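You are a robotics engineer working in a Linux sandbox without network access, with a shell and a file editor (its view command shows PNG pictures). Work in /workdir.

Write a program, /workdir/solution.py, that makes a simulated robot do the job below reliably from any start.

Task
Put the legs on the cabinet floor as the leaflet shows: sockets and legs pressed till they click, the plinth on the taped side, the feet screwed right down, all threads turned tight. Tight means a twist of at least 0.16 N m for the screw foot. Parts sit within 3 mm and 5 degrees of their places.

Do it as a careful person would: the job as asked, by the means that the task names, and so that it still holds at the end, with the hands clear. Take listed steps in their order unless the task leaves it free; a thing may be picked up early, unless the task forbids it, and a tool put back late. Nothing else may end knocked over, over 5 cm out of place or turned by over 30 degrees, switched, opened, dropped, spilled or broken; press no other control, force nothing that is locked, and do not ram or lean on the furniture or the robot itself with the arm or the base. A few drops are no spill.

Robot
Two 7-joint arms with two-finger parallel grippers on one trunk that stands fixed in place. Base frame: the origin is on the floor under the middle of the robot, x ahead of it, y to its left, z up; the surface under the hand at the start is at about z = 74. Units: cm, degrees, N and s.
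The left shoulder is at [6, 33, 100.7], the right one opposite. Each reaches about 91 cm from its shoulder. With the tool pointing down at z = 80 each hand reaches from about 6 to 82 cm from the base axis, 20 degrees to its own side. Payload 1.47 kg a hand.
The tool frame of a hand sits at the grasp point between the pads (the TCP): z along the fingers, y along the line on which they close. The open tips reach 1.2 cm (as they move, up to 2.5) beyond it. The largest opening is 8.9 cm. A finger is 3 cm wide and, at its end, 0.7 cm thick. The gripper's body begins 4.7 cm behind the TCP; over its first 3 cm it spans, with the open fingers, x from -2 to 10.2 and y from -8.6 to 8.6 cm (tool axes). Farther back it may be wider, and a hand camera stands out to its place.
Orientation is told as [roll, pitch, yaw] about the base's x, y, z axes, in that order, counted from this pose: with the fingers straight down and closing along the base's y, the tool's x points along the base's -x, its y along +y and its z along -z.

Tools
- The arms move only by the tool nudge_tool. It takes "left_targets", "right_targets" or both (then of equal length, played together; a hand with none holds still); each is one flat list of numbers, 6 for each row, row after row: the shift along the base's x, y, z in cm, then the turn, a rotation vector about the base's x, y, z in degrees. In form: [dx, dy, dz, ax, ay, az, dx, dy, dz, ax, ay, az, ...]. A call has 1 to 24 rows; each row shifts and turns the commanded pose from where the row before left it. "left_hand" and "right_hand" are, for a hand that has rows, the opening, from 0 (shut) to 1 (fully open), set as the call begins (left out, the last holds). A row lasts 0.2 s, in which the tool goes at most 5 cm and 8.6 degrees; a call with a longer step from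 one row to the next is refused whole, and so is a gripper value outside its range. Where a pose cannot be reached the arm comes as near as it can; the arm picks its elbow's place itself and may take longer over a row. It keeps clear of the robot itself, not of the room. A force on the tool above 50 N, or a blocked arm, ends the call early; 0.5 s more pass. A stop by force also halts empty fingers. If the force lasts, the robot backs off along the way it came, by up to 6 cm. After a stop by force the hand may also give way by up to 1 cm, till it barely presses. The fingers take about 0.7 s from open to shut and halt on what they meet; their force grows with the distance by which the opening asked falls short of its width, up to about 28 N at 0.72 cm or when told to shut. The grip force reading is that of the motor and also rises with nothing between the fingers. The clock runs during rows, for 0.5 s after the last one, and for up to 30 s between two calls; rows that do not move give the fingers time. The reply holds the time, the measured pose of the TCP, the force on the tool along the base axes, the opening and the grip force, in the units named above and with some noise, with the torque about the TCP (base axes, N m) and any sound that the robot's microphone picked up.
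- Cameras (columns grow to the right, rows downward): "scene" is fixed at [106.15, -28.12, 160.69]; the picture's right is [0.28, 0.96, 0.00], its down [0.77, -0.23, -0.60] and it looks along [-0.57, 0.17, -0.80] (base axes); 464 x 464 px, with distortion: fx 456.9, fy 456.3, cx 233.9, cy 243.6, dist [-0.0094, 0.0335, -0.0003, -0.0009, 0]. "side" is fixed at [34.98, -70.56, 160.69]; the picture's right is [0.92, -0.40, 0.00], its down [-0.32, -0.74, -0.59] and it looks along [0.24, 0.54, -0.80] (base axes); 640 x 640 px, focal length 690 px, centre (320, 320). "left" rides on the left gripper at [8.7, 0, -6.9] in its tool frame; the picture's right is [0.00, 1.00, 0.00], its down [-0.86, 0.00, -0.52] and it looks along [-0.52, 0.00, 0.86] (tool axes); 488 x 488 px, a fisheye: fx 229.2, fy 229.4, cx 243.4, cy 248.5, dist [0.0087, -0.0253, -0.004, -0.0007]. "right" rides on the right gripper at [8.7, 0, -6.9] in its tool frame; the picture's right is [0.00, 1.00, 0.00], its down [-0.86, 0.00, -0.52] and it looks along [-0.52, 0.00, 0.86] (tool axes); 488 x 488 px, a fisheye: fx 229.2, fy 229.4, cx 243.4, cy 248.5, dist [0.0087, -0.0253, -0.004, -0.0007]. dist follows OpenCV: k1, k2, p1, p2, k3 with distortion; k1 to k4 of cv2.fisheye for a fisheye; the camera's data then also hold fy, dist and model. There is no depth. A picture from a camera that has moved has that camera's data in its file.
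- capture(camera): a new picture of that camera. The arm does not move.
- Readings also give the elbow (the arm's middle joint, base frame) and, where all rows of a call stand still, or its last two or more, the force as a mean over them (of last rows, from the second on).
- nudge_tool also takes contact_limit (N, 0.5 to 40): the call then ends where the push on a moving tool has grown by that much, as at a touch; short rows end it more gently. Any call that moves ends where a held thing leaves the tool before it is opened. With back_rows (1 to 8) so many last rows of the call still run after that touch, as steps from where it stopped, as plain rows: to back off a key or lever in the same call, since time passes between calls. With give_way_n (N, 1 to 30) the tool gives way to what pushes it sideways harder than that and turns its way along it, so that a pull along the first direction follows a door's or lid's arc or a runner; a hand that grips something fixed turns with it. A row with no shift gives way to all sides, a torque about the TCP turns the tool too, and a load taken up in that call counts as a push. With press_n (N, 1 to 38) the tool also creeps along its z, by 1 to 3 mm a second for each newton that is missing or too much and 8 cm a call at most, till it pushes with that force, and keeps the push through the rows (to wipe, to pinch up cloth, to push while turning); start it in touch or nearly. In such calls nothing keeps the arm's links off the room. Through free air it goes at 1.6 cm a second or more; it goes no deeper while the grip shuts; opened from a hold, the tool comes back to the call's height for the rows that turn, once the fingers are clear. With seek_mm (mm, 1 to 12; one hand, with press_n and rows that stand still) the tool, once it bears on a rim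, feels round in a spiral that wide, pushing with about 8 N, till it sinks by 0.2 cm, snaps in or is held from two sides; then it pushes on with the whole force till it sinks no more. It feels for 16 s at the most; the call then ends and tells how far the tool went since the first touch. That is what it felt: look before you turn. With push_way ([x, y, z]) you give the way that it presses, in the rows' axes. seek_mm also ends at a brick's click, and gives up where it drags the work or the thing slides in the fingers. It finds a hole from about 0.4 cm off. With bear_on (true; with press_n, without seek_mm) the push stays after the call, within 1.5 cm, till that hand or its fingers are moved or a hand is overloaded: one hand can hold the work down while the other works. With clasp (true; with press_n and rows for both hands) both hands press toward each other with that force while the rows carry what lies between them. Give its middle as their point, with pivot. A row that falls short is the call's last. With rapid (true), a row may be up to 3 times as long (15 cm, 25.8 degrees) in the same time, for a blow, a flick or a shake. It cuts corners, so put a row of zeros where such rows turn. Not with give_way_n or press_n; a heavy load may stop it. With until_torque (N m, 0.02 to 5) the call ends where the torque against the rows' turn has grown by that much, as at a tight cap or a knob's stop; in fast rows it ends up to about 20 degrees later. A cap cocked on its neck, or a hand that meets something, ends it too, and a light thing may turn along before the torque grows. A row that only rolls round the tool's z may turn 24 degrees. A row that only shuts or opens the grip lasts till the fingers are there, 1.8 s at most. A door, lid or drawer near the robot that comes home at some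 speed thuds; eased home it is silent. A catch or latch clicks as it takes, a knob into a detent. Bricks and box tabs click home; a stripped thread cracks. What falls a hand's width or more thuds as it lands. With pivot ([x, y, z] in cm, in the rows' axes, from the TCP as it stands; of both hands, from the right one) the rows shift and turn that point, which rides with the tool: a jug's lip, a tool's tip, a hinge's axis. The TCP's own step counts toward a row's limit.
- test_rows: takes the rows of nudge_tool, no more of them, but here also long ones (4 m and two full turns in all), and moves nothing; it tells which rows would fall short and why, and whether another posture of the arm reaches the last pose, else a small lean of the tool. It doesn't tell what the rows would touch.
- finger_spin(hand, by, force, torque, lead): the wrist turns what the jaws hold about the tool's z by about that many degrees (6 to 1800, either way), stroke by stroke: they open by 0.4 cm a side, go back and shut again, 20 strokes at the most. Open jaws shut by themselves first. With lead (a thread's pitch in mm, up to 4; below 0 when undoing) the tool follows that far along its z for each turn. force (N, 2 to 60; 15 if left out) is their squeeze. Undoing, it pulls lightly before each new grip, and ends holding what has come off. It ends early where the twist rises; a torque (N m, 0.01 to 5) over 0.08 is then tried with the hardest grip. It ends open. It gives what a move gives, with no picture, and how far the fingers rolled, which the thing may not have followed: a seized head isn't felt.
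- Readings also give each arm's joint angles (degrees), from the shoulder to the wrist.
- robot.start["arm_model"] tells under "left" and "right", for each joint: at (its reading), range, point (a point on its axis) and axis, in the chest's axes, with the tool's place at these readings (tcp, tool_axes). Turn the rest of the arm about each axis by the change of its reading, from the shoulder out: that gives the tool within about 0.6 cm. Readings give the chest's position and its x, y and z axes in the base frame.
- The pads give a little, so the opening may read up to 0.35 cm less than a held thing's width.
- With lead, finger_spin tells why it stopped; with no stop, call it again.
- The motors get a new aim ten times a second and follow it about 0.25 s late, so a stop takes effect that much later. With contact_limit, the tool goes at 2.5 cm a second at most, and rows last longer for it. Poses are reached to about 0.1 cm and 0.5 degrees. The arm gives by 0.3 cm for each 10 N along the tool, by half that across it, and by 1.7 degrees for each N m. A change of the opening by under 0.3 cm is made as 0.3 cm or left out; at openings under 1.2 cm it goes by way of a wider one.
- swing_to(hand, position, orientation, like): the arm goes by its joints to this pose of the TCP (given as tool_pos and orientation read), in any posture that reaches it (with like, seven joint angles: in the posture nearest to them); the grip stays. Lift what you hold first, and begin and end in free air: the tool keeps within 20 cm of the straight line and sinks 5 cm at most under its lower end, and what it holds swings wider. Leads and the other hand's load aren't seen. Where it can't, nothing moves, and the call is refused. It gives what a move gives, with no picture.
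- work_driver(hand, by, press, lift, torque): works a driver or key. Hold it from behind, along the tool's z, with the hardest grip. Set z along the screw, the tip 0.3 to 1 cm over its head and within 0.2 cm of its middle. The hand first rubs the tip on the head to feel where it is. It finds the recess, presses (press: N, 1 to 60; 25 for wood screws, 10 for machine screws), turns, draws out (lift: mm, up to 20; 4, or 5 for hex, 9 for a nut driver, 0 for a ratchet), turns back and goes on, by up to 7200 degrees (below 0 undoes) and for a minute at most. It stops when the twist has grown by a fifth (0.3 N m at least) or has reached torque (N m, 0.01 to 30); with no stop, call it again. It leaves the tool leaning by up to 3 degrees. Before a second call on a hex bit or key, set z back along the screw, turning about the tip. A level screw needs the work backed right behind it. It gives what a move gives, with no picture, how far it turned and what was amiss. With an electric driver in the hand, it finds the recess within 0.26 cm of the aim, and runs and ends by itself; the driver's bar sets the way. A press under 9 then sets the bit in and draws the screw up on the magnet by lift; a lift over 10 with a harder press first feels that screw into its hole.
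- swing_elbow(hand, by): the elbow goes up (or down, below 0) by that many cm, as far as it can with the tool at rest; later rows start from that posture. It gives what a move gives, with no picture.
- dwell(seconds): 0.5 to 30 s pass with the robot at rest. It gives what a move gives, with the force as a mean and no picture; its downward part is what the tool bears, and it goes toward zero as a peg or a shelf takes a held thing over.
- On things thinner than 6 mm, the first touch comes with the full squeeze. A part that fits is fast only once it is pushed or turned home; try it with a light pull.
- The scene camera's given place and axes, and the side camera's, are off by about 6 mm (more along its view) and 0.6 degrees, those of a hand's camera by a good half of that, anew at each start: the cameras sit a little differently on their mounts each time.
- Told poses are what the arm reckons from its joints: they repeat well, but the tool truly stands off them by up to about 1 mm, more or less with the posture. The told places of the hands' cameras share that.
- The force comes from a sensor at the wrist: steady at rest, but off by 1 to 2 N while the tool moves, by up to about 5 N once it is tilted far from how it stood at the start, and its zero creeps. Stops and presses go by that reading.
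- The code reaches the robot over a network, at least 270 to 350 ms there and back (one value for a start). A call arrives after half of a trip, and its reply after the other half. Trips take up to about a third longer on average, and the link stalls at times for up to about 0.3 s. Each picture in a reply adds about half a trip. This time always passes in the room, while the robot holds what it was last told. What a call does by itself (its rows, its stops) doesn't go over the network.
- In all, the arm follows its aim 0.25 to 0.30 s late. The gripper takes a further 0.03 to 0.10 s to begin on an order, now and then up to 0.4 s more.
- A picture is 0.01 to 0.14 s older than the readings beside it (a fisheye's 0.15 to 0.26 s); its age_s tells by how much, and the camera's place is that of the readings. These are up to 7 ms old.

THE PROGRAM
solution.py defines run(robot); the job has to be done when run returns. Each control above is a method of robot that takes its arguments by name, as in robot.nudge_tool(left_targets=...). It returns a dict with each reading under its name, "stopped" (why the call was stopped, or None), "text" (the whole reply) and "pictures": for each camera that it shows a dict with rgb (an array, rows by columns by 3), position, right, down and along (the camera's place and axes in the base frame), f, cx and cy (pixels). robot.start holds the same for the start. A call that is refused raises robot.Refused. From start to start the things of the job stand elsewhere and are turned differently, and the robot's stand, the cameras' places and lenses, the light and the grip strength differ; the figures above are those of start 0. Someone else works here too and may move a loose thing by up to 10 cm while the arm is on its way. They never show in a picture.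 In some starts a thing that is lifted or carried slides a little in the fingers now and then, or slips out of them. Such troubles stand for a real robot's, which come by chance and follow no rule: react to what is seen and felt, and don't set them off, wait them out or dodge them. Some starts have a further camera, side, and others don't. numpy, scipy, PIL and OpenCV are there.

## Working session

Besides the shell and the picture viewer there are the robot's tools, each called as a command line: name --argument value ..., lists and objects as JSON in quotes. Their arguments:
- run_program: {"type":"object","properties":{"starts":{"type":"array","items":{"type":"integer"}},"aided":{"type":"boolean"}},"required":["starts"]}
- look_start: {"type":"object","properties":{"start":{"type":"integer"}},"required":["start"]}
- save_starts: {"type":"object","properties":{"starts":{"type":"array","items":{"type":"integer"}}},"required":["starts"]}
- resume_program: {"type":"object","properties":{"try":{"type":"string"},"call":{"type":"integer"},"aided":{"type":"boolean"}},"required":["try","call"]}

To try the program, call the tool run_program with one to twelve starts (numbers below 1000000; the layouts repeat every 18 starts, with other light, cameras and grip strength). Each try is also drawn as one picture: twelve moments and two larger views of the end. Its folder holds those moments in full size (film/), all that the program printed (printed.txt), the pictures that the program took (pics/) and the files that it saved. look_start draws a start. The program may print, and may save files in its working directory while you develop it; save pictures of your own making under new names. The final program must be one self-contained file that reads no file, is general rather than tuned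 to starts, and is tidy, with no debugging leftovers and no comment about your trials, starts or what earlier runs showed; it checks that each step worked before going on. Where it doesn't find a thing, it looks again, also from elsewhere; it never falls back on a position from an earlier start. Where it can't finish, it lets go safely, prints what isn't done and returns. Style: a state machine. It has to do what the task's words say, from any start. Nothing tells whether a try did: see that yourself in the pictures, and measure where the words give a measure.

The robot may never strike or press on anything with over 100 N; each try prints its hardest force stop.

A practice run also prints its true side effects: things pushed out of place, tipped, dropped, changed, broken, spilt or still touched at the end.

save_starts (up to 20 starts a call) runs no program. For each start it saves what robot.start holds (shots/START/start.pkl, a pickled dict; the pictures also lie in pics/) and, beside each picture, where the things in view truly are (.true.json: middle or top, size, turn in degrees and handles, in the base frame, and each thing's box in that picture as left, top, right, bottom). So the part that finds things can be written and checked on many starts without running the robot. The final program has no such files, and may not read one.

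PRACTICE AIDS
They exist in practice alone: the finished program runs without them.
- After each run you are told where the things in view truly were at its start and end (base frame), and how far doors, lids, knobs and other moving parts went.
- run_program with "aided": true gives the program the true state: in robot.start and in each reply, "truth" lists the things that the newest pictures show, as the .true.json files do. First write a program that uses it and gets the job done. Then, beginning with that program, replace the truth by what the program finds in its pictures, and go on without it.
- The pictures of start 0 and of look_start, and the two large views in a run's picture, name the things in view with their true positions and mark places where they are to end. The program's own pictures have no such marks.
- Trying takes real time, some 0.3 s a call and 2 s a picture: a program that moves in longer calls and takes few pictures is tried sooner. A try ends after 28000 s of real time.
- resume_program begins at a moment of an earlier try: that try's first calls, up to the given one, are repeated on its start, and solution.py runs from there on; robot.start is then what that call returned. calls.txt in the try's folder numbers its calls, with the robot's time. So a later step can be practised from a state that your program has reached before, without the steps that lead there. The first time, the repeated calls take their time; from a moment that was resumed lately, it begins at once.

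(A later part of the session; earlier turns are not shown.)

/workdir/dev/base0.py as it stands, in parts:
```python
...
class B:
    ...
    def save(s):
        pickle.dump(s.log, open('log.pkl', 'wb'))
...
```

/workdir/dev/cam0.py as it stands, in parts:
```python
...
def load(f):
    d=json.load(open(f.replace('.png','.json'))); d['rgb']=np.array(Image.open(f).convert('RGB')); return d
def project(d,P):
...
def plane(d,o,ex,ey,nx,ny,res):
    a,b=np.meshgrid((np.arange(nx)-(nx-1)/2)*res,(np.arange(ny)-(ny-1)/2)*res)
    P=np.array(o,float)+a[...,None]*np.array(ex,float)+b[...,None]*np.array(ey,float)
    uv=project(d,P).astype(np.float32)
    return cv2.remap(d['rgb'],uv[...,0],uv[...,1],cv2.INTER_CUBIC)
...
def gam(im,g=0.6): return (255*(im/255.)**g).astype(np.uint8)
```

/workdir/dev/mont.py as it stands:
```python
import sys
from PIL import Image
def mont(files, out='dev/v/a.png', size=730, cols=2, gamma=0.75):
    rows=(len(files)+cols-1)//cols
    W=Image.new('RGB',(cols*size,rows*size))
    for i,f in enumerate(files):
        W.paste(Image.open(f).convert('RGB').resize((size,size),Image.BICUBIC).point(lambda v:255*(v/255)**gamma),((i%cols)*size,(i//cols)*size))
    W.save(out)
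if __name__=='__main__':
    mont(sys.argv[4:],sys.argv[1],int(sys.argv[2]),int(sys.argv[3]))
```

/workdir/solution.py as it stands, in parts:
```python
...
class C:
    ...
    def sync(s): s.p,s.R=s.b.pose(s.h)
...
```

```bash
cd /workdir; python3 -c "
import pickle
L=pickle.load(open('runs/006_start6/log.pkl','rb'))
S=set()
for n,kw,o in L:
    for t in o.get('truth',[]):
        if t['name'] not in S: S.add(t['name']); print(t)
    if 'right_hand' in kw: print(o['right_width'],o['right_tool_pos'])
print(L[11][2]['text'].split('\n')[-3:], L[11][2]['stopped'],'|', L[26][2]['stopped'])
print({k:v for k,v in L[11][2].items() if not k.startswith(('left','right','chest','text','truth'))})
"; python3 dev/mont.py dev/v/a.png 488 3 runs/006_start6/pics/{052_left,062_left,071_left,076_scene,080_scene,095_right,101_right,107_right,108_side}.png
```

```text
{'name': 'cabinet floor panel', 'centre': [55.8, -13.1, 74.9], 'size': [28.0, 27.0, 1.8], 'yaw': -90.0, 'tilt': 0, 'foot_top_z': [74.0, 75.8]}
{'name': 'plinth board', 'centre': [57.4, -45.2, 79.8], 'size': [28.0, 7.2, 6.8], 'yaw': 5.0, 'tilt': 0, 'foot_top_z': [76.4, 83.2]}
{'name': 'leg socket', 'centre': [45.4, 19.3, 77.2], 'size': [5.8, 5.8, 3.9], 'yaw': -90.0, 'tilt': 0, 'foot_top_z': [75.3, 79.2]}
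{'name': 'cabinet leg', 'centre': [45.4, 8.5, 79.3], 'size': [2.9, 2.9, 7.8], 'yaw': -90.0, 'tilt': 0, 'foot_top_z': [75.4, 83.2]}
{'name': 'screw foot', 'centre': [45.4, -36.5, 76.3], 'size': [4.8, 4.8, 3.2], 'yaw': -85.0, 'tilt': 0, 'foot_top_z': [74.7, 77.9]}
{'name': 'foot board', 'centre': [57.1, -41.7, 76.1], 'size': [21.0, 30.0, 4.2], 'yaw': -85.0, 'tilt': 0, 'foot_top_z': [74.0, 78.2]}
{'name': 'leg board', 'centre': [56.5, 14.5, 75.2], 'size': [21.0, 30.0, 2.4], 'yaw': -90.0, 'tilt': 0, 'foot_top_z': [74.0, 76.4]}
{'name': 'leg leaflet', 'centre': [86.1, -15.2, 87.3], 'size': [42.0, 19.3, 26.5], 'yaw': -91.0, 'tilt': 0, 'foot_top_z': [74.0, 100.5]}
4.48 [57.71, -48.0, 94.59]
1.52 [57.69, -48.03, 82.64]
['chest axes: [[1.0, 0.0, 0.0], [0.0, 1.0, 0.0], [0.0, 0.0, 1.0]]', 'heard: snap', 'stopped in row 3 (left hand): it sank and bears again, or is held from two sides; the commanded pose is now the measured one'] stopped in row 3 (left hand): it sank and bears again, or is held from two sides; the commanded pose is now the measured one | stopped in row 3 (left hand): it sank and bears again, or is held from two sides; the commanded pose is now the measured one
{'stopped': 'stopped in row 3 (left hand): it sank and bears again, or is held from two sides; the commanded pose is now the measured one', 'clock': 31.2, 'the left tool went since the first touch': [-0.36, -0.16, -1.14], 'heard': 'snap', 'stopped in row 3 (left hand)': 'it sank and bears again, or is held from two sides; the commanded pose is now the measured one'}
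```

View /workdir/dev/v/a.png

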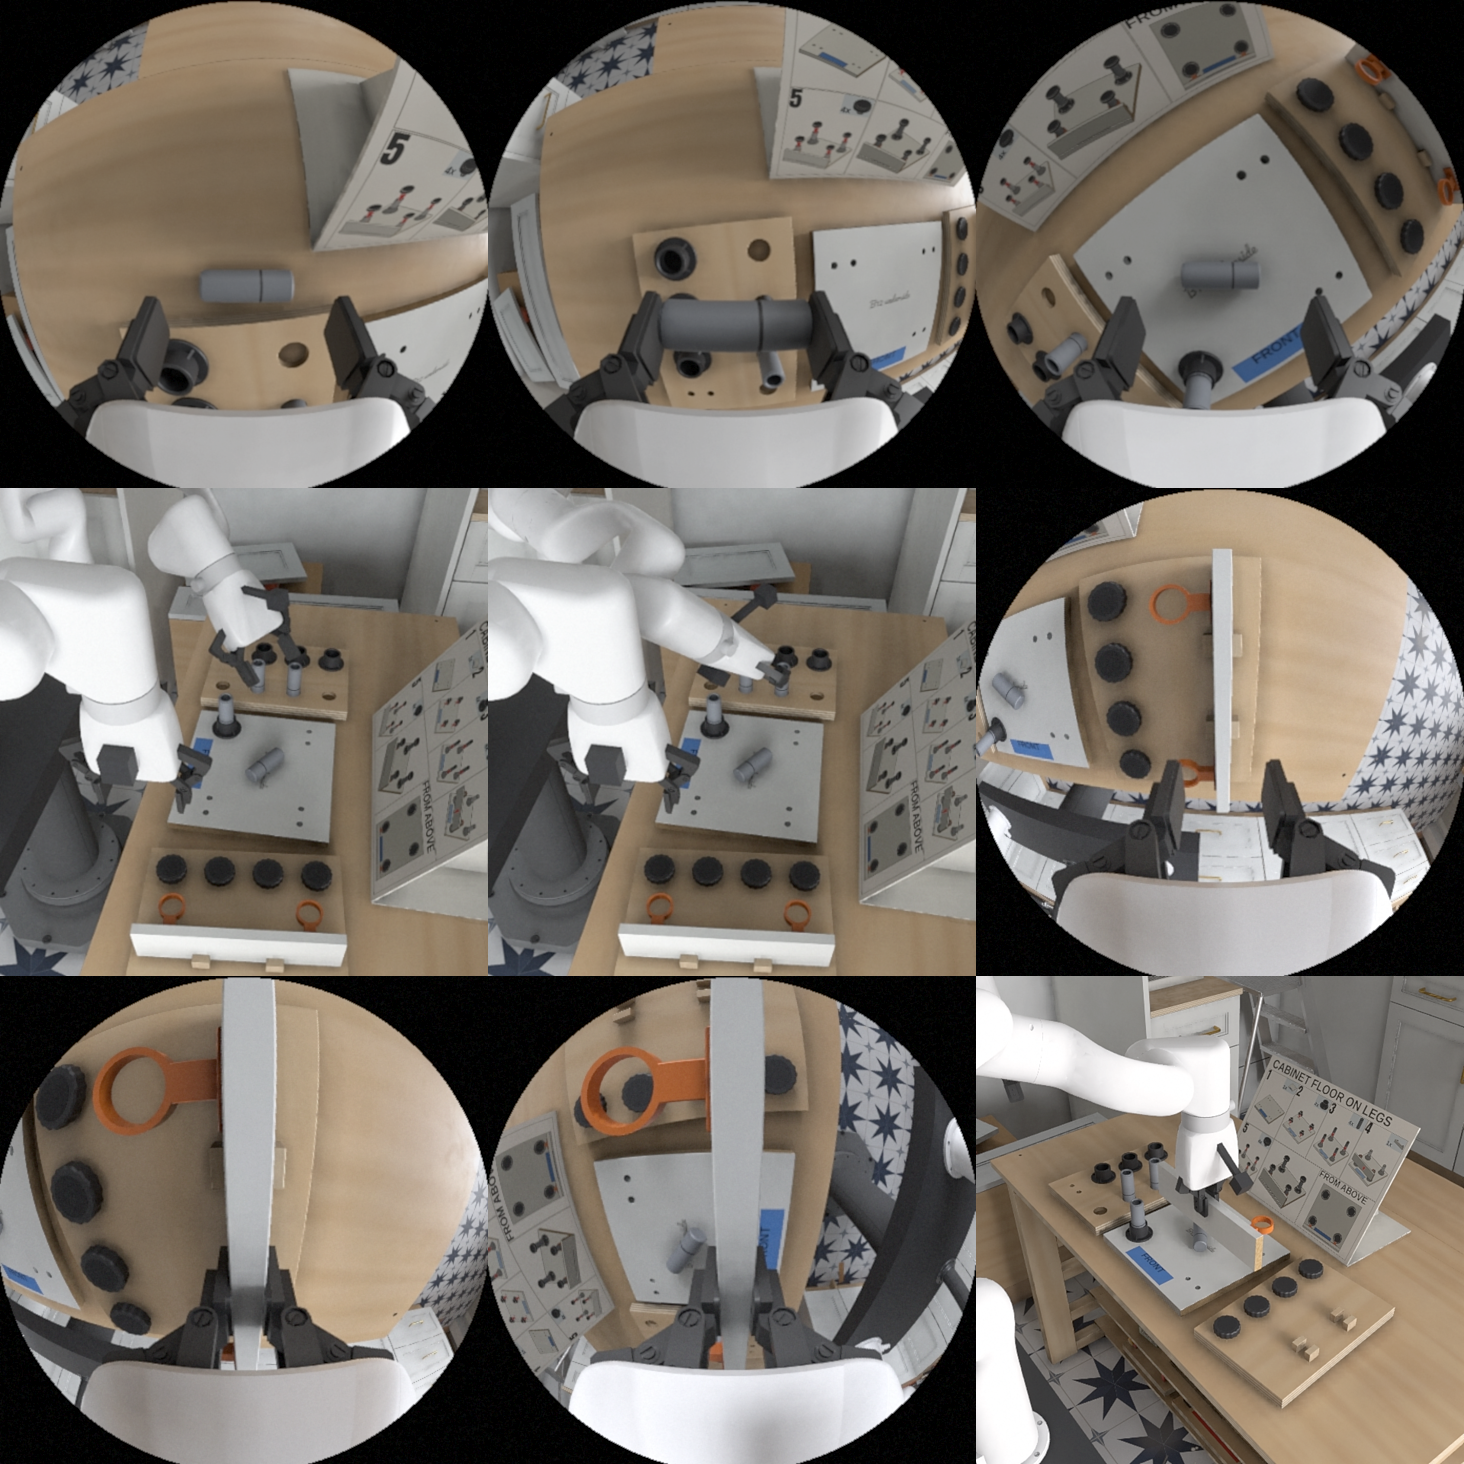

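save_starts --starts '[18,19,20,21,22,23,24,25,26,27,28,29,30,31,32,33,34,35]'

```text
shots/18: start.pkl, pics/000_scene.true.json, pics/000_right.true.json, pics/000_left.true.json, pics/000_side.true.json
shots/19: start.pkl, pics/000_scene.true.json, pics/000_right.true.json, pics/000_left.true.json, pics/000_side.true.json
shots/20: start.pkl, pics/000_scene.true.json, pics/000_right.true.json, pics/000_left.true.json, pics/000_side.true.json
shots/21: start.pkl, pics/000_scene.true.json, pics/000_right.true.json, pics/000_left.true.json, pics/000_side.true.json
shots/22: start.pkl, pics/000_scene.true.json, pics/000_right.true.json, pics/000_left.true.json, pics/000_side.true.json
shots/23: start.pkl, pics/000_scene.true.json, pics/000_right.true.json, pics/000_left.true.json, pics/000_side.true.json
shots/24: start.pkl, pics/000_scene.true.json, pics/000_right.true.json, pics/000_left.true.json, pics/000_side.true.json
shots/25: start.pkl, pics/000_scene.true.json, pics/000_right.true.json, pics/000_left.true.json, pics/000_side.true.json
shots/26: start.pkl, pics/000_scene.true.json, pics/000_right.true.json, pics/000_left.true.json, pics/000_side.true.json
shots/27: start.pkl, pics/000_scene.true.json, pics/000_right.true.json, pics/000_left.true.json, pics/000_side.true.json
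shots/28: start.pkl, pics/000_scene.true.json, pics/000_right.true.json, pics/000_left.true.json, pics/000_side.true.json
shots/29: start.pkl, pics/000_scene.true.json, pics/000_right.true.json, pics/000_left.true.json, pics/000_side.true.json
shots/30: start.pkl, pics/000_scene.true.json, pics/000_right.true.json, pics/000_left.true.json, pics/000_side.true.json
shots/31: start.pkl, pics/000_scene.true.json, pics/000_right.true.json, pics/000_left.true.json, pics/000_side.true.json
shots/32: start.pkl, pics/000_scene.true.json, pics/000_right.true.json, pics/000_left.true.json, pics/000_side.true.json
shots/33: start.pkl, pics/000_scene.true.json, pics/000_right.true.json, pics/000_left.true.json, pics/000_side.true.json
shots/34: start.pkl, pics/000_scene.true.json, pics/000_right.true.json, pics/000_left.true.json, pics/000_side.true.json
shots/35: start.pkl, pics/000_scene.true.json, pics/000_right.true.json, pics/000_left.true.json, pics/000_side.true.json
```

```bash
cd /workdir; cat > dev/truth.py <<'EOF'
import json,glob,numpy as np
def truth(s):
    th={}
    for k in (s%18,s%18+18):
      for f in sorted(glob.glob(f'/workdir/shots/{k}/pics/*.true.json')):
        for t in json.load(open(f))['things']:
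            th[(t['name'],tuple(round(v) for v in t['centre']))]=t
    return list(th.values())
EOF
cat > /tmp/m.py <<'EOF'
import sys; sys.path.insert(0,'dev')
from cam0 import *
from truth import truth
import pickle
np.set_printoptions(precision=2,suppress=True,linewidth=200)
for s in range(18,36): 
    a={(t['name'],tuple(t['centre'])) for f in glob.glob(f'shots/{s}/pics/*.true.json') for t in json.load(open(f))['things']} if 0 else None
for s in range(0,36):
    T=truth(s)
    if s<18: print(s,len(T),[(t['centre'],t['yaw']) for t in T if 'leaflet' in t['name']],end=' ')
print()
for s in range(0,36):
    T=truth(s); out=[]
    for cam in ('left','right'):
        d=load(f'shots/{s}/pics/000_{cam}.png'); im=cv2.GaussianBlur(d['rgb'].astype(np.float32),(0,0),0.7)
        def col(P):
            uv=project(d,np.array(P)); ok=(uv[:,0]>0)&(uv[:,1]<285)&(np.hypot(uv[:,0]-243,uv[:,1]-248)<225)
            if not ok.any(): return np.full(3,np.nan)
            uv=uv[ok].round().astype(int); return np.median(im[uv[:,1],uv[:,0]],0)
        C=lambda n:[np.array(t['centre']) for t in T if t['name']==n and t['tilt']==0]
        pan=C('cabinet floor panel')[0]
        w=col([pan+[dx,dy,0.9] for dx in(-5,-3,3,5) for dy in (-5,0,5)])
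        if cam=='left':
            wood=col([c+[0,-5,-0.8] for c in C('leg socket')]); blk=col([c+[0,0,1] for c in C('leg socket')]); g=col([c+[0,0,1] for c in C('cabinet leg')])
        else:
            wood=col([c+[0,-4.5,0.1] for c in C('screw foot')]); blk=col([c+[0,0,1.6] for c in C('screw foot')]); g=np.full(3,np.nan)
        f=lambda c:'%3.0f/%5.2f'%(c.mean(),np.log(c[0]/c[2]))
        out.append(f'wood {f(wood)} white {f(w)} blk {f(blk)}'+(f' leg {f(g)}' if cam=='left' else ''))
    if s%2==0 or s>26: print(s,' | '.join(out))
EOF
python3 /tmp/m.py 2>&1
```

```text
0 16 [] 1 16 [] 2 16 [] 3 16 [] 4 16 [] 5 16 [] 6 16 [] 7 16 [] 8 16 [] 9 16 [] 10 16 [] 11 16 [] 12 16 [] 13 16 [] 14 16 [] 15 16 [] 16 15 [] 17 16 [] 
0 wood 106/ 0.62 white 176/ 0.10 blk   4/ 0.30 leg  71/ 0.09 | wood  75/ 0.50 white 147/ 0.03 blk  26/ 0.04
2 wood 106/ 0.50 white 175/ 0.01 blk   5/ 0.11 leg  62/ 0.03 | wood 108/ 0.50 white 162/ 0.04 blk  40/ 0.03
4 wood 106/ 0.63 white 157/ 0.17 blk   4/ 0.28 leg  56/ 0.17 | wood 104/ 0.52 white 143/ 0.11 blk  34/ 0.12
6 wood  80/ 0.51 white 137/ 0.01 blk   2/ 0.11 leg  53/ 0.02 | wood  97/ 0.45 white 163/-0.02 blk  29/-0.09
8 wood 106/ 0.39 white 176/-0.08 blk   3/-0.03 leg  48/-0.04 | wood 109/ 0.47 white 168/-0.01 blk  36/-0.08
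10 wood  74/ 0.23 white nan/  nan blk  33/ 0.04 leg  55/ 0.04 | wood  83/ 0.53 white 142/ 0.08 blk  31/ 0.07
12 wood 104/ 0.47 white 169/-0.00 blk   2/ 0.15 leg  60/ 0.03 | wood  98/ 0.45 white 148/ 0.02 blk  33/-0.00
14 wood 115/ 0.38 white nan/  nan blk   8/-0.25 leg  69/-0.11 | wood 104/ 0.34 white 161/-0.10 blk  44/-0.17
16 wood  96/ 0.48 white 166/-0.04 blk   3/-0.15 leg  65/-0.03 | wood 110/ 0.38 white 189/-0.07 blk  41/-0.10
18 wood 117/ 0.45 white 170/-0.04 blk   8/-0.09 leg  68/-0.00 | wood  98/ 0.51 white 155/ 0.04 blk  36/ 0.00
20 wood  87/ 0.56 white 150/ 0.07 blk   2/ 0.25 leg  61/ 0.08 | wood  76/ 0.60 white 113/ 0.12 blk  27/ 0.10
22 wood 113/ 0.55 white 199/ 0.00 blk  18/ 0.08 leg  79/ 0.09 | wood 155/ 0.57 white nan/  nan blk  49/ 0.08
24 wood  96/ 0.33 white 172/-0.13 blk   5/-0.33 leg  59/-0.15 | wood 102/ 0.46 white 159/ 0.02 blk  36/-0.03
26 wood  91/ 0.59 white 181/ 0.05 blk   2/ 0.42 leg  61/ 0.08 | wood  99/ 0.64 white 144/ 0.08 blk  30/ 0.14
27 wood  85/ 0.70 white 145/ 0.17 blk   2/ 0.36 leg  56/ 0.18 | wood 112/ 0.57 white 173/ 0.11 blk  42/ 0.09
28 wood 115/ 0.40 white 221/-0.07 blk   3/-0.54 leg  60/-0.02 | wood  93/ 0.43 white 152/-0.05 blk  35/-0.11
29 wood  78/ 0.50 white 159/-0.00 blk   1/ 0.27 leg  55/-0.02 | wood 107/ 0.36 white 187/-0.05 blk  42/-0.11
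30 wood 102/ 0.61 white 149/ 0.15 blk   8/ 0.16 leg  60/ 0.14 | wood  94/ 0.53 white 133/ 0.10 blk  33/ 0.11
31 wood  90/ 0.65 white 145/ 0.14 blk   3/ 0.59 leg  56/ 0.16 | wood  84/ 0.59 white 131/ 0.13 blk  27/ 0.16
32 wood  90/ 0.57 white 159/ 0.09 blk   3/ 0.08 leg  56/ 0.10 | wood  95/ 0.62 white nan/  nan blk  34/ 0.16
33 wood  99/ 0.56 white 199/ 0.07 blk   2/ 0.28 leg  57/ 0.13 | wood 103/ 0.52 white 170/ 0.10 blk  40/ 0.09
34 wood 111/ 0.52 white 196/ 0.03 blk   3/ 0.16 leg  68/ 0.11 | wood 100/ 0.52 white 161/ 0.04 blk  42/ 0.04
35 wood  77/ 0.52 white 140/-0.01 blk   1/ 0.56 leg  53/-0.01 | wood  82/ 0.45 white 166/-0.03 blk  28/-0.05
```

```bash
mkdir -p /workdir/dev/src; cd /workdir/dev; cat > src/10_geometry.py <<'EOF'
"""Puts the legs on a cabinet floor: sockets, legs, plinth and screw feet.

Lengths are in cm and angles in radians, except where they go to or come from
the robot.  A pose is a 4 x 4 matrix in the base frame.
"""
import math
from dataclasses import dataclass
from functools import cached_property, lru_cache

import cv2
import numpy as np
from scipy import ndimage
from scipy.spatial.transform import Rotation

# --------------------------------------------------------------------------
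# Geometry
# --------------------------------------------------------------------------

X, Y, Z = np.eye(3)
DEG = math.pi / 180


def pose_of(place=(0, 0, 0), axes=None):
    pose = np.eye(4)
    pose[:3, 3] = place
    if axes is not None:
        pose[:3, :3] = axes
    return pose


def turn(vector):
    return Rotation.from_rotvec(vector).as_matrix()


def turn_between(start, end):
    """The rotation vector, in base axes, that takes one pose's axes to another's."""
    return Rotation.from_matrix(end[:3, :3] @ start[:3, :3].T).as_rotvec()


def flat_pose(x, y, z, yaw):
    return pose_of((x, y, z), turn(Z * yaw))


def yaw_of(pose):
    return math.atan2(pose[1, 0], pose[0, 0])


def wrap(angle, period=2 * math.pi):
    return (angle + period / 2) % period - period / 2


def unit(vector):
    return vector / (np.linalg.norm(vector, axis=-1, keepdims=True) + 1e-12)


def inverse(pose):
    return pose_of(-pose[:3, :3].T @ pose[:3, 3], pose[:3, :3].T)


def carry(pose, points):
    return np.asarray(points, float) @ pose[:3, :3].T + pose[:3, 3]


def shifted(pose, shift):
    return pose_of(pose[:3, 3] + shift, pose[:3, :3])


def turned(pose, vector, about):
    """The pose turned by a rotation vector about a point."""
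    return pose_of(about, turn(vector)) @ pose_of(-np.asarray(about, float)) @ pose


def tilt_of(axis):
    """The shortest rotation vector that takes the vertical to this axis."""
    normal = np.cross(Z, axis)
    if np.linalg.norm(normal) < 1e-9:
        normal = X
    return unit(normal) * math.acos(np.clip(axis[2], -1, 1))


def gap(a, b):
    """The horizontal distance between two poses."""
    return float(np.linalg.norm(a[:2, 3] - b[:2, 3]))


def ring(count):
    angles = (np.arange(count) + 0.5) * 2 * math.pi / count
    return np.stack([np.cos(angles), np.sin(angles), 0 * angles], axis=1)


class Shape:
    """A box, or the upright cylinder inscribed in it, at a pose."""

    def __init__(self, low, high, is_round=False, pose=None):
        self.low, self.high = np.array(low, float), np.array(high, float)
        self.middle, self.half = (self.low + self.high) / 2, (self.high - self.low) / 2
        self.is_round = is_round
        self.pose = np.eye(4) if pose is None else pose
        self.into = inverse(self.pose)

    def at(self, pose):
        return Shape(self.low, self.high, self.is_round, pose @ self.pose)

    def distance(self, points):
        """Signed distance of points from the surface."""
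        local = np.abs(carry(self.into, points) - self.middle)
        if self.is_round:
            radial = np.hypot(local[..., 0], local[..., 1]) - self.half[0]
            out = np.stack([radial, local[..., 2] - self.half[2]], axis=-1)
        else:
            out = local - self.half
        return np.linalg.norm(np.maximum(out, 0), axis=-1) + np.minimum(out.max(axis=-1), 0)

    def blocks(self, eye, points, reach=1.0):
        """Whether the rays from the eye meet the shape within reach times the way to the points."""
        start = carry(self.into, eye) - self.middle
        way = (points - eye) @ self.into[:3, :3].T
        way = np.where(np.abs(way) < 1e-9, 1e-9, way)
        one, other = (-self.half - start) / way, (self.half - start) / way
        enter = np.minimum(one, other).max(axis=-1)
        leave = np.maximum(one, other).min(axis=-1)
        if self.is_round:
            square = (way[..., :2] ** 2).sum(axis=-1)
            nearest = -(way[..., :2] @ start[:2]) / square
            spread = nearest ** 2 - (start[:2] @ start[:2] - self.half[0] ** 2) / square
            root = np.sqrt(np.maximum(spread, 0))
            enter, leave = np.maximum(enter, nearest - root), np.minimum(leave, nearest + root)
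        return (enter < leave) & (leave > 0) & (enter < reach)


def cylinder(radius, bottom, top, x=0.0, y=0.0):
    return Shape((x - radius, y - radius, bottom), (x + radius, y + radius, top), True)


def blocked(shapes, eye, points, reach=1.0):
    hidden = np.zeros(points.shape[:-1], bool)
    for shape in shapes:
        hidden |= shape.blocks(eye, points, reach)
    return hidden


EOF
cat > /tmp/m.py <<'EOF'
import sys; sys.path.insert(0,'/workdir/dev')
from cam0 import *
import os; os.chdir('/workdir')
def side(f,c,res=0.02,n=420,h=None):
    d=load(f); c=np.array(c,float); v=c-np.array(d['position']); v/=np.linalg.norm(v)
    ex=np.cross(v,[0,0,1]); ex/=np.linalg.norm(ex); ey=np.cross(v,ex)
    print(f,'elev',np.degrees(np.arcsin(-v[2])).round(1))
    return gam(plane(d,c,ex,ey,n,n,res),0.5)
A=[side('runs/003_start0/pics/007_left.png',[52.8,19.3,77.5]),side('runs/003_start0/pics/004_left.png',[45.4,19.3,77.5]),side('runs/003_start0/pics/009_left.png',[52.8,8.5,80],0.025),
side('runs/006_start6/pics/062_left.png',[66,12,93.9],0.025),side('runs/005_start6/pics/'+sorted(f for f in os.listdir('runs/005_start6/pics') if f.endswith('right.png'))[-7],[48.3,-3.7,86]),side('runs/003_start0/pics/026_right.png',[47,-45,80.5],0.03)]
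Image.fromarray(np.vstack([np.hstack(A[:3]),np.hstack(A[3:])])).save('dev/v/a.png')
EOF
python3 /tmp/m.py; ls /workdir/runs/005_start6/pics | grep png | tr '\n' ' '
```

```text
runs/003_start0/pics/007_left.png elev 62.2
runs/003_start0/pics/004_left.png elev 84.8
runs/003_start0/pics/009_left.png elev 58.5
runs/006_start6/pics/062_left.png elev 65.8
runs/005_start6/pics/125_right.png elev 43.7
runs/003_start0/pics/026_right.png elev 53.3
110_right.png 112_right.png 118_right.png 121_right.png 125_right.png 128_right.png 131_right.png 134_right.png 139_right.png 141_right.png 145_right.png 
```

View /workdir/dev/v/a.png

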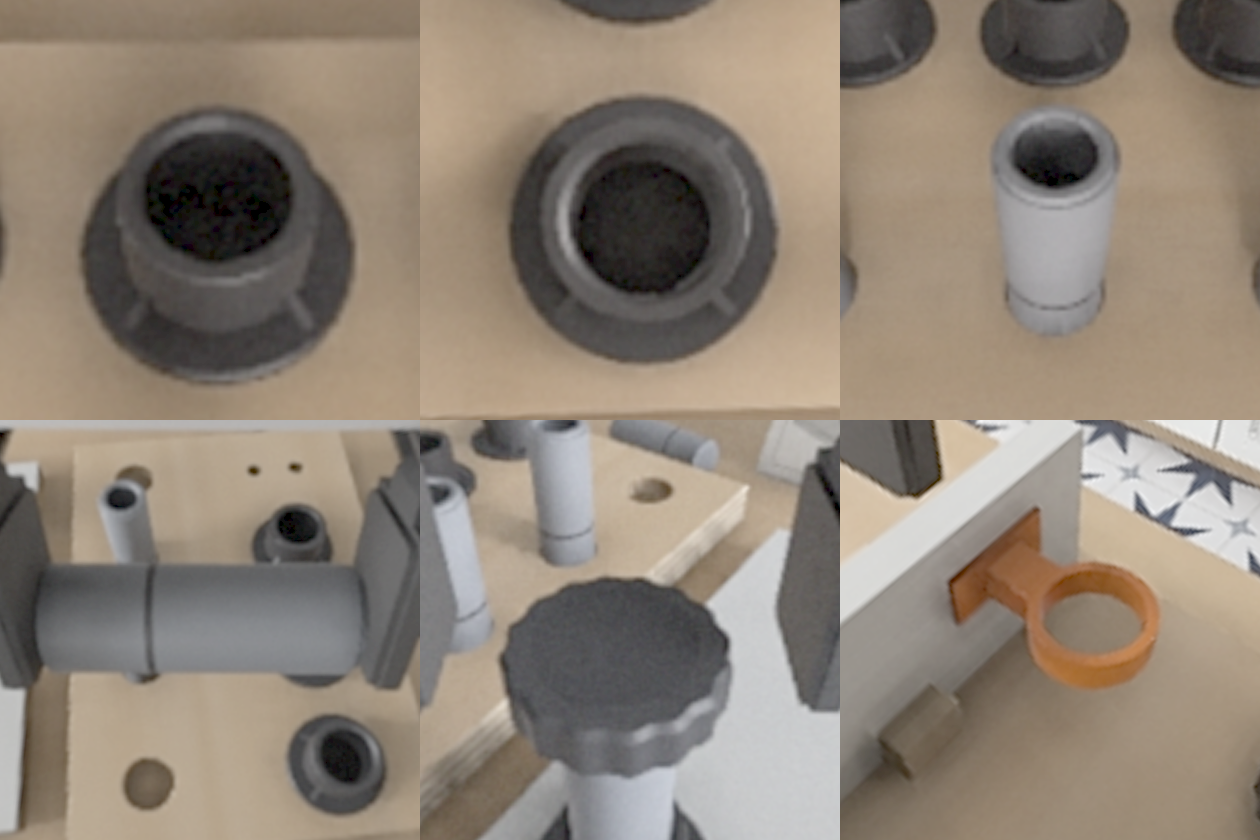

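```bash
cd /workdir && ls -R dev | head -80 && cat dev/src/10_geometry.py
```

```text
dev:
base0.py
cam0.py
e1.py
e2.py
e3.py
e4.py
lg.py
mont.py
src
truth.py
truth.txt
v

dev/src:
10_geometry.py

dev/v:
a.png
b.png
m_left0.png
m_left1.png
m_right0.png
m_right1.png
m_scene0.png
m_scene1.png
m_side0.png
m_side1.png
"""Puts the legs on a cabinet floor: sockets, legs, plinth and screw feet.

Lengths are in cm and angles in radians, except where they go to or come from
the robot.  A pose is a 4 x 4 matrix in the base frame.
"""
import math
from dataclasses import dataclass
from functools import cached_property, lru_cache

import cv2
import numpy as np
from scipy import ndimage
from scipy.spatial.transform import Rotation

# --------------------------------------------------------------------------
# Geometry
# --------------------------------------------------------------------------

X, Y, Z = np.eye(3)
DEG = math.pi / 180


def pose_of(place=(0, 0, 0), axes=None):
    pose = np.eye(4)
    pose[:3, 3] = place
    if axes is not None:
        pose[:3, :3] = axes
    return pose


def turn(vector):
    return Rotation.from_rotvec(vector).as_matrix()


def turn_between(start, end):
    """The rotation vector, in base axes, that takes one pose's axes to another's."""
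    return Rotation.from_matrix(end[:3, :3] @ start[:3, :3].T).as_rotvec()


def flat_pose(x, y, z, yaw):
    return pose_of((x, y, z), turn(Z * yaw))


def yaw_of(pose):
    return math.atan2(pose[1, 0], pose[0, 0])


def wrap(angle, period=2 * math.pi):
    return (angle + period / 2) % period - period / 2


def unit(vector):
    return vector / (np.linalg.norm(vector, axis=-1, keepdims=True) + 1e-12)


def inverse(pose):
    return pose_of(-pose[:3, :3].T @ pose[:3, 3], pose[:3, :3].T)


def carry(pose, points):
    return np.asarray(points, float) @ pose[:3, :3].T + pose[:3, 3]


def shifted(pose, shift):
    return pose_of(pose[:3, 3] + shift, pose[:3, :3])


def turned(pose, vector, about):
    """The pose turned by a rotation vector about a point."""
    return pose_of(about, turn(vector)) @ pose_of(-np.asarray(about, float)) @ pose


def tilt_of(axis):
    """The shortest rotation vector that takes the vertical to this axis."""
    normal = np.cross(Z, axis)
    if np.linalg.norm(normal) < 1e-9:
        normal = X
    return unit(normal) * math.acos(np.clip(axis[2], -1, 1))


def gap(a, b):
    """The horizontal distance between two poses."""
    return float(np.linalg.norm(a[:2, 3] - b[:2, 3]))


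def ring(count):
    angles = (np.arange(count) + 0.5) * 2 * math.pi / count
    return np.stack([np.cos(angles), np.sin(angles), 0 * angles], axis=1)


class Shape:
    """A box, or the upright cylinder inscribed in it, at a pose."""

    def __init__(self, low, high, is_round=False, pose=None):
        self.low, self.high = np.array(low, float), np.array(high, float)
        self.middle, self.half = (self.low + self.high) / 2, (self.high - self.low) / 2
        self.is_round = is_round
        self.pose = np.eye(4) if pose is None else pose
        self.into = inverse(self.pose)

    def at(self, pose):
        return Shape(self.low, self.high, self.is_round, pose @ self.pose)

    def distance(self, points):
        """Signed distance of points from the surface."""
        local = np.abs(carry(self.into, points) - self.middle)
        if self.is_round:
            radial = np.hypot(local[..., 0], local[..., 1]) - self.half[0]
            out = np.stack([radial, local[..., 2] - self.half[2]], axis=-1)
        else:
            out = local - self.half
        return np.linalg.norm(np.maximum(out, 0), axis=-1) + np.minimum(out.max(axis=-1), 0)

    def blocks(self, eye, points, reach=1.0):
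        """Whether the rays from the eye meet the shape within reach times the way to the points."""
        start = carry(self.into, eye) - self.middle
        way = (points - eye) @ self.into[:3, :3].T
        way = np.where(np.abs(way) < 1e-9, 1e-9, way)
        one, other = (-self.half - start) / way, (self.half - start) / way
        enter = np.minimum(one, other).max(axis=-1)
        leave = np.maximum(one, other).min(axis=-1)
        if self.is_round:
            square = (way[..., :2] ** 2).sum(axis=-1)
            nearest = -(way[..., :2] @ start[:2]) / square
            spread = nearest ** 2 - (start[:2] @ start[:2] - self.half[0] ** 2) / square
            root = np.sqrt(np.maximum(spread, 0))
            enter, leave = np.maximum(enter, nearest - root), np.minimum(leave, nearest + root)
        return (enter < leave) & (leave > 0) & (enter < reach)


def cylinder(radius, bottom, top, x=0.0, y=0.0):
    return Shape((x - radius, y - radius, bottom), (x + radius, y + radius, top), True)


def blocked(shapes, eye, points, reach=1.0):
    hidden = np.zeros(points.shape[:-1], bool)
    for shape in shapes:
        hidden |= shape.blocks(eye, points, reach)
    return hidden
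```

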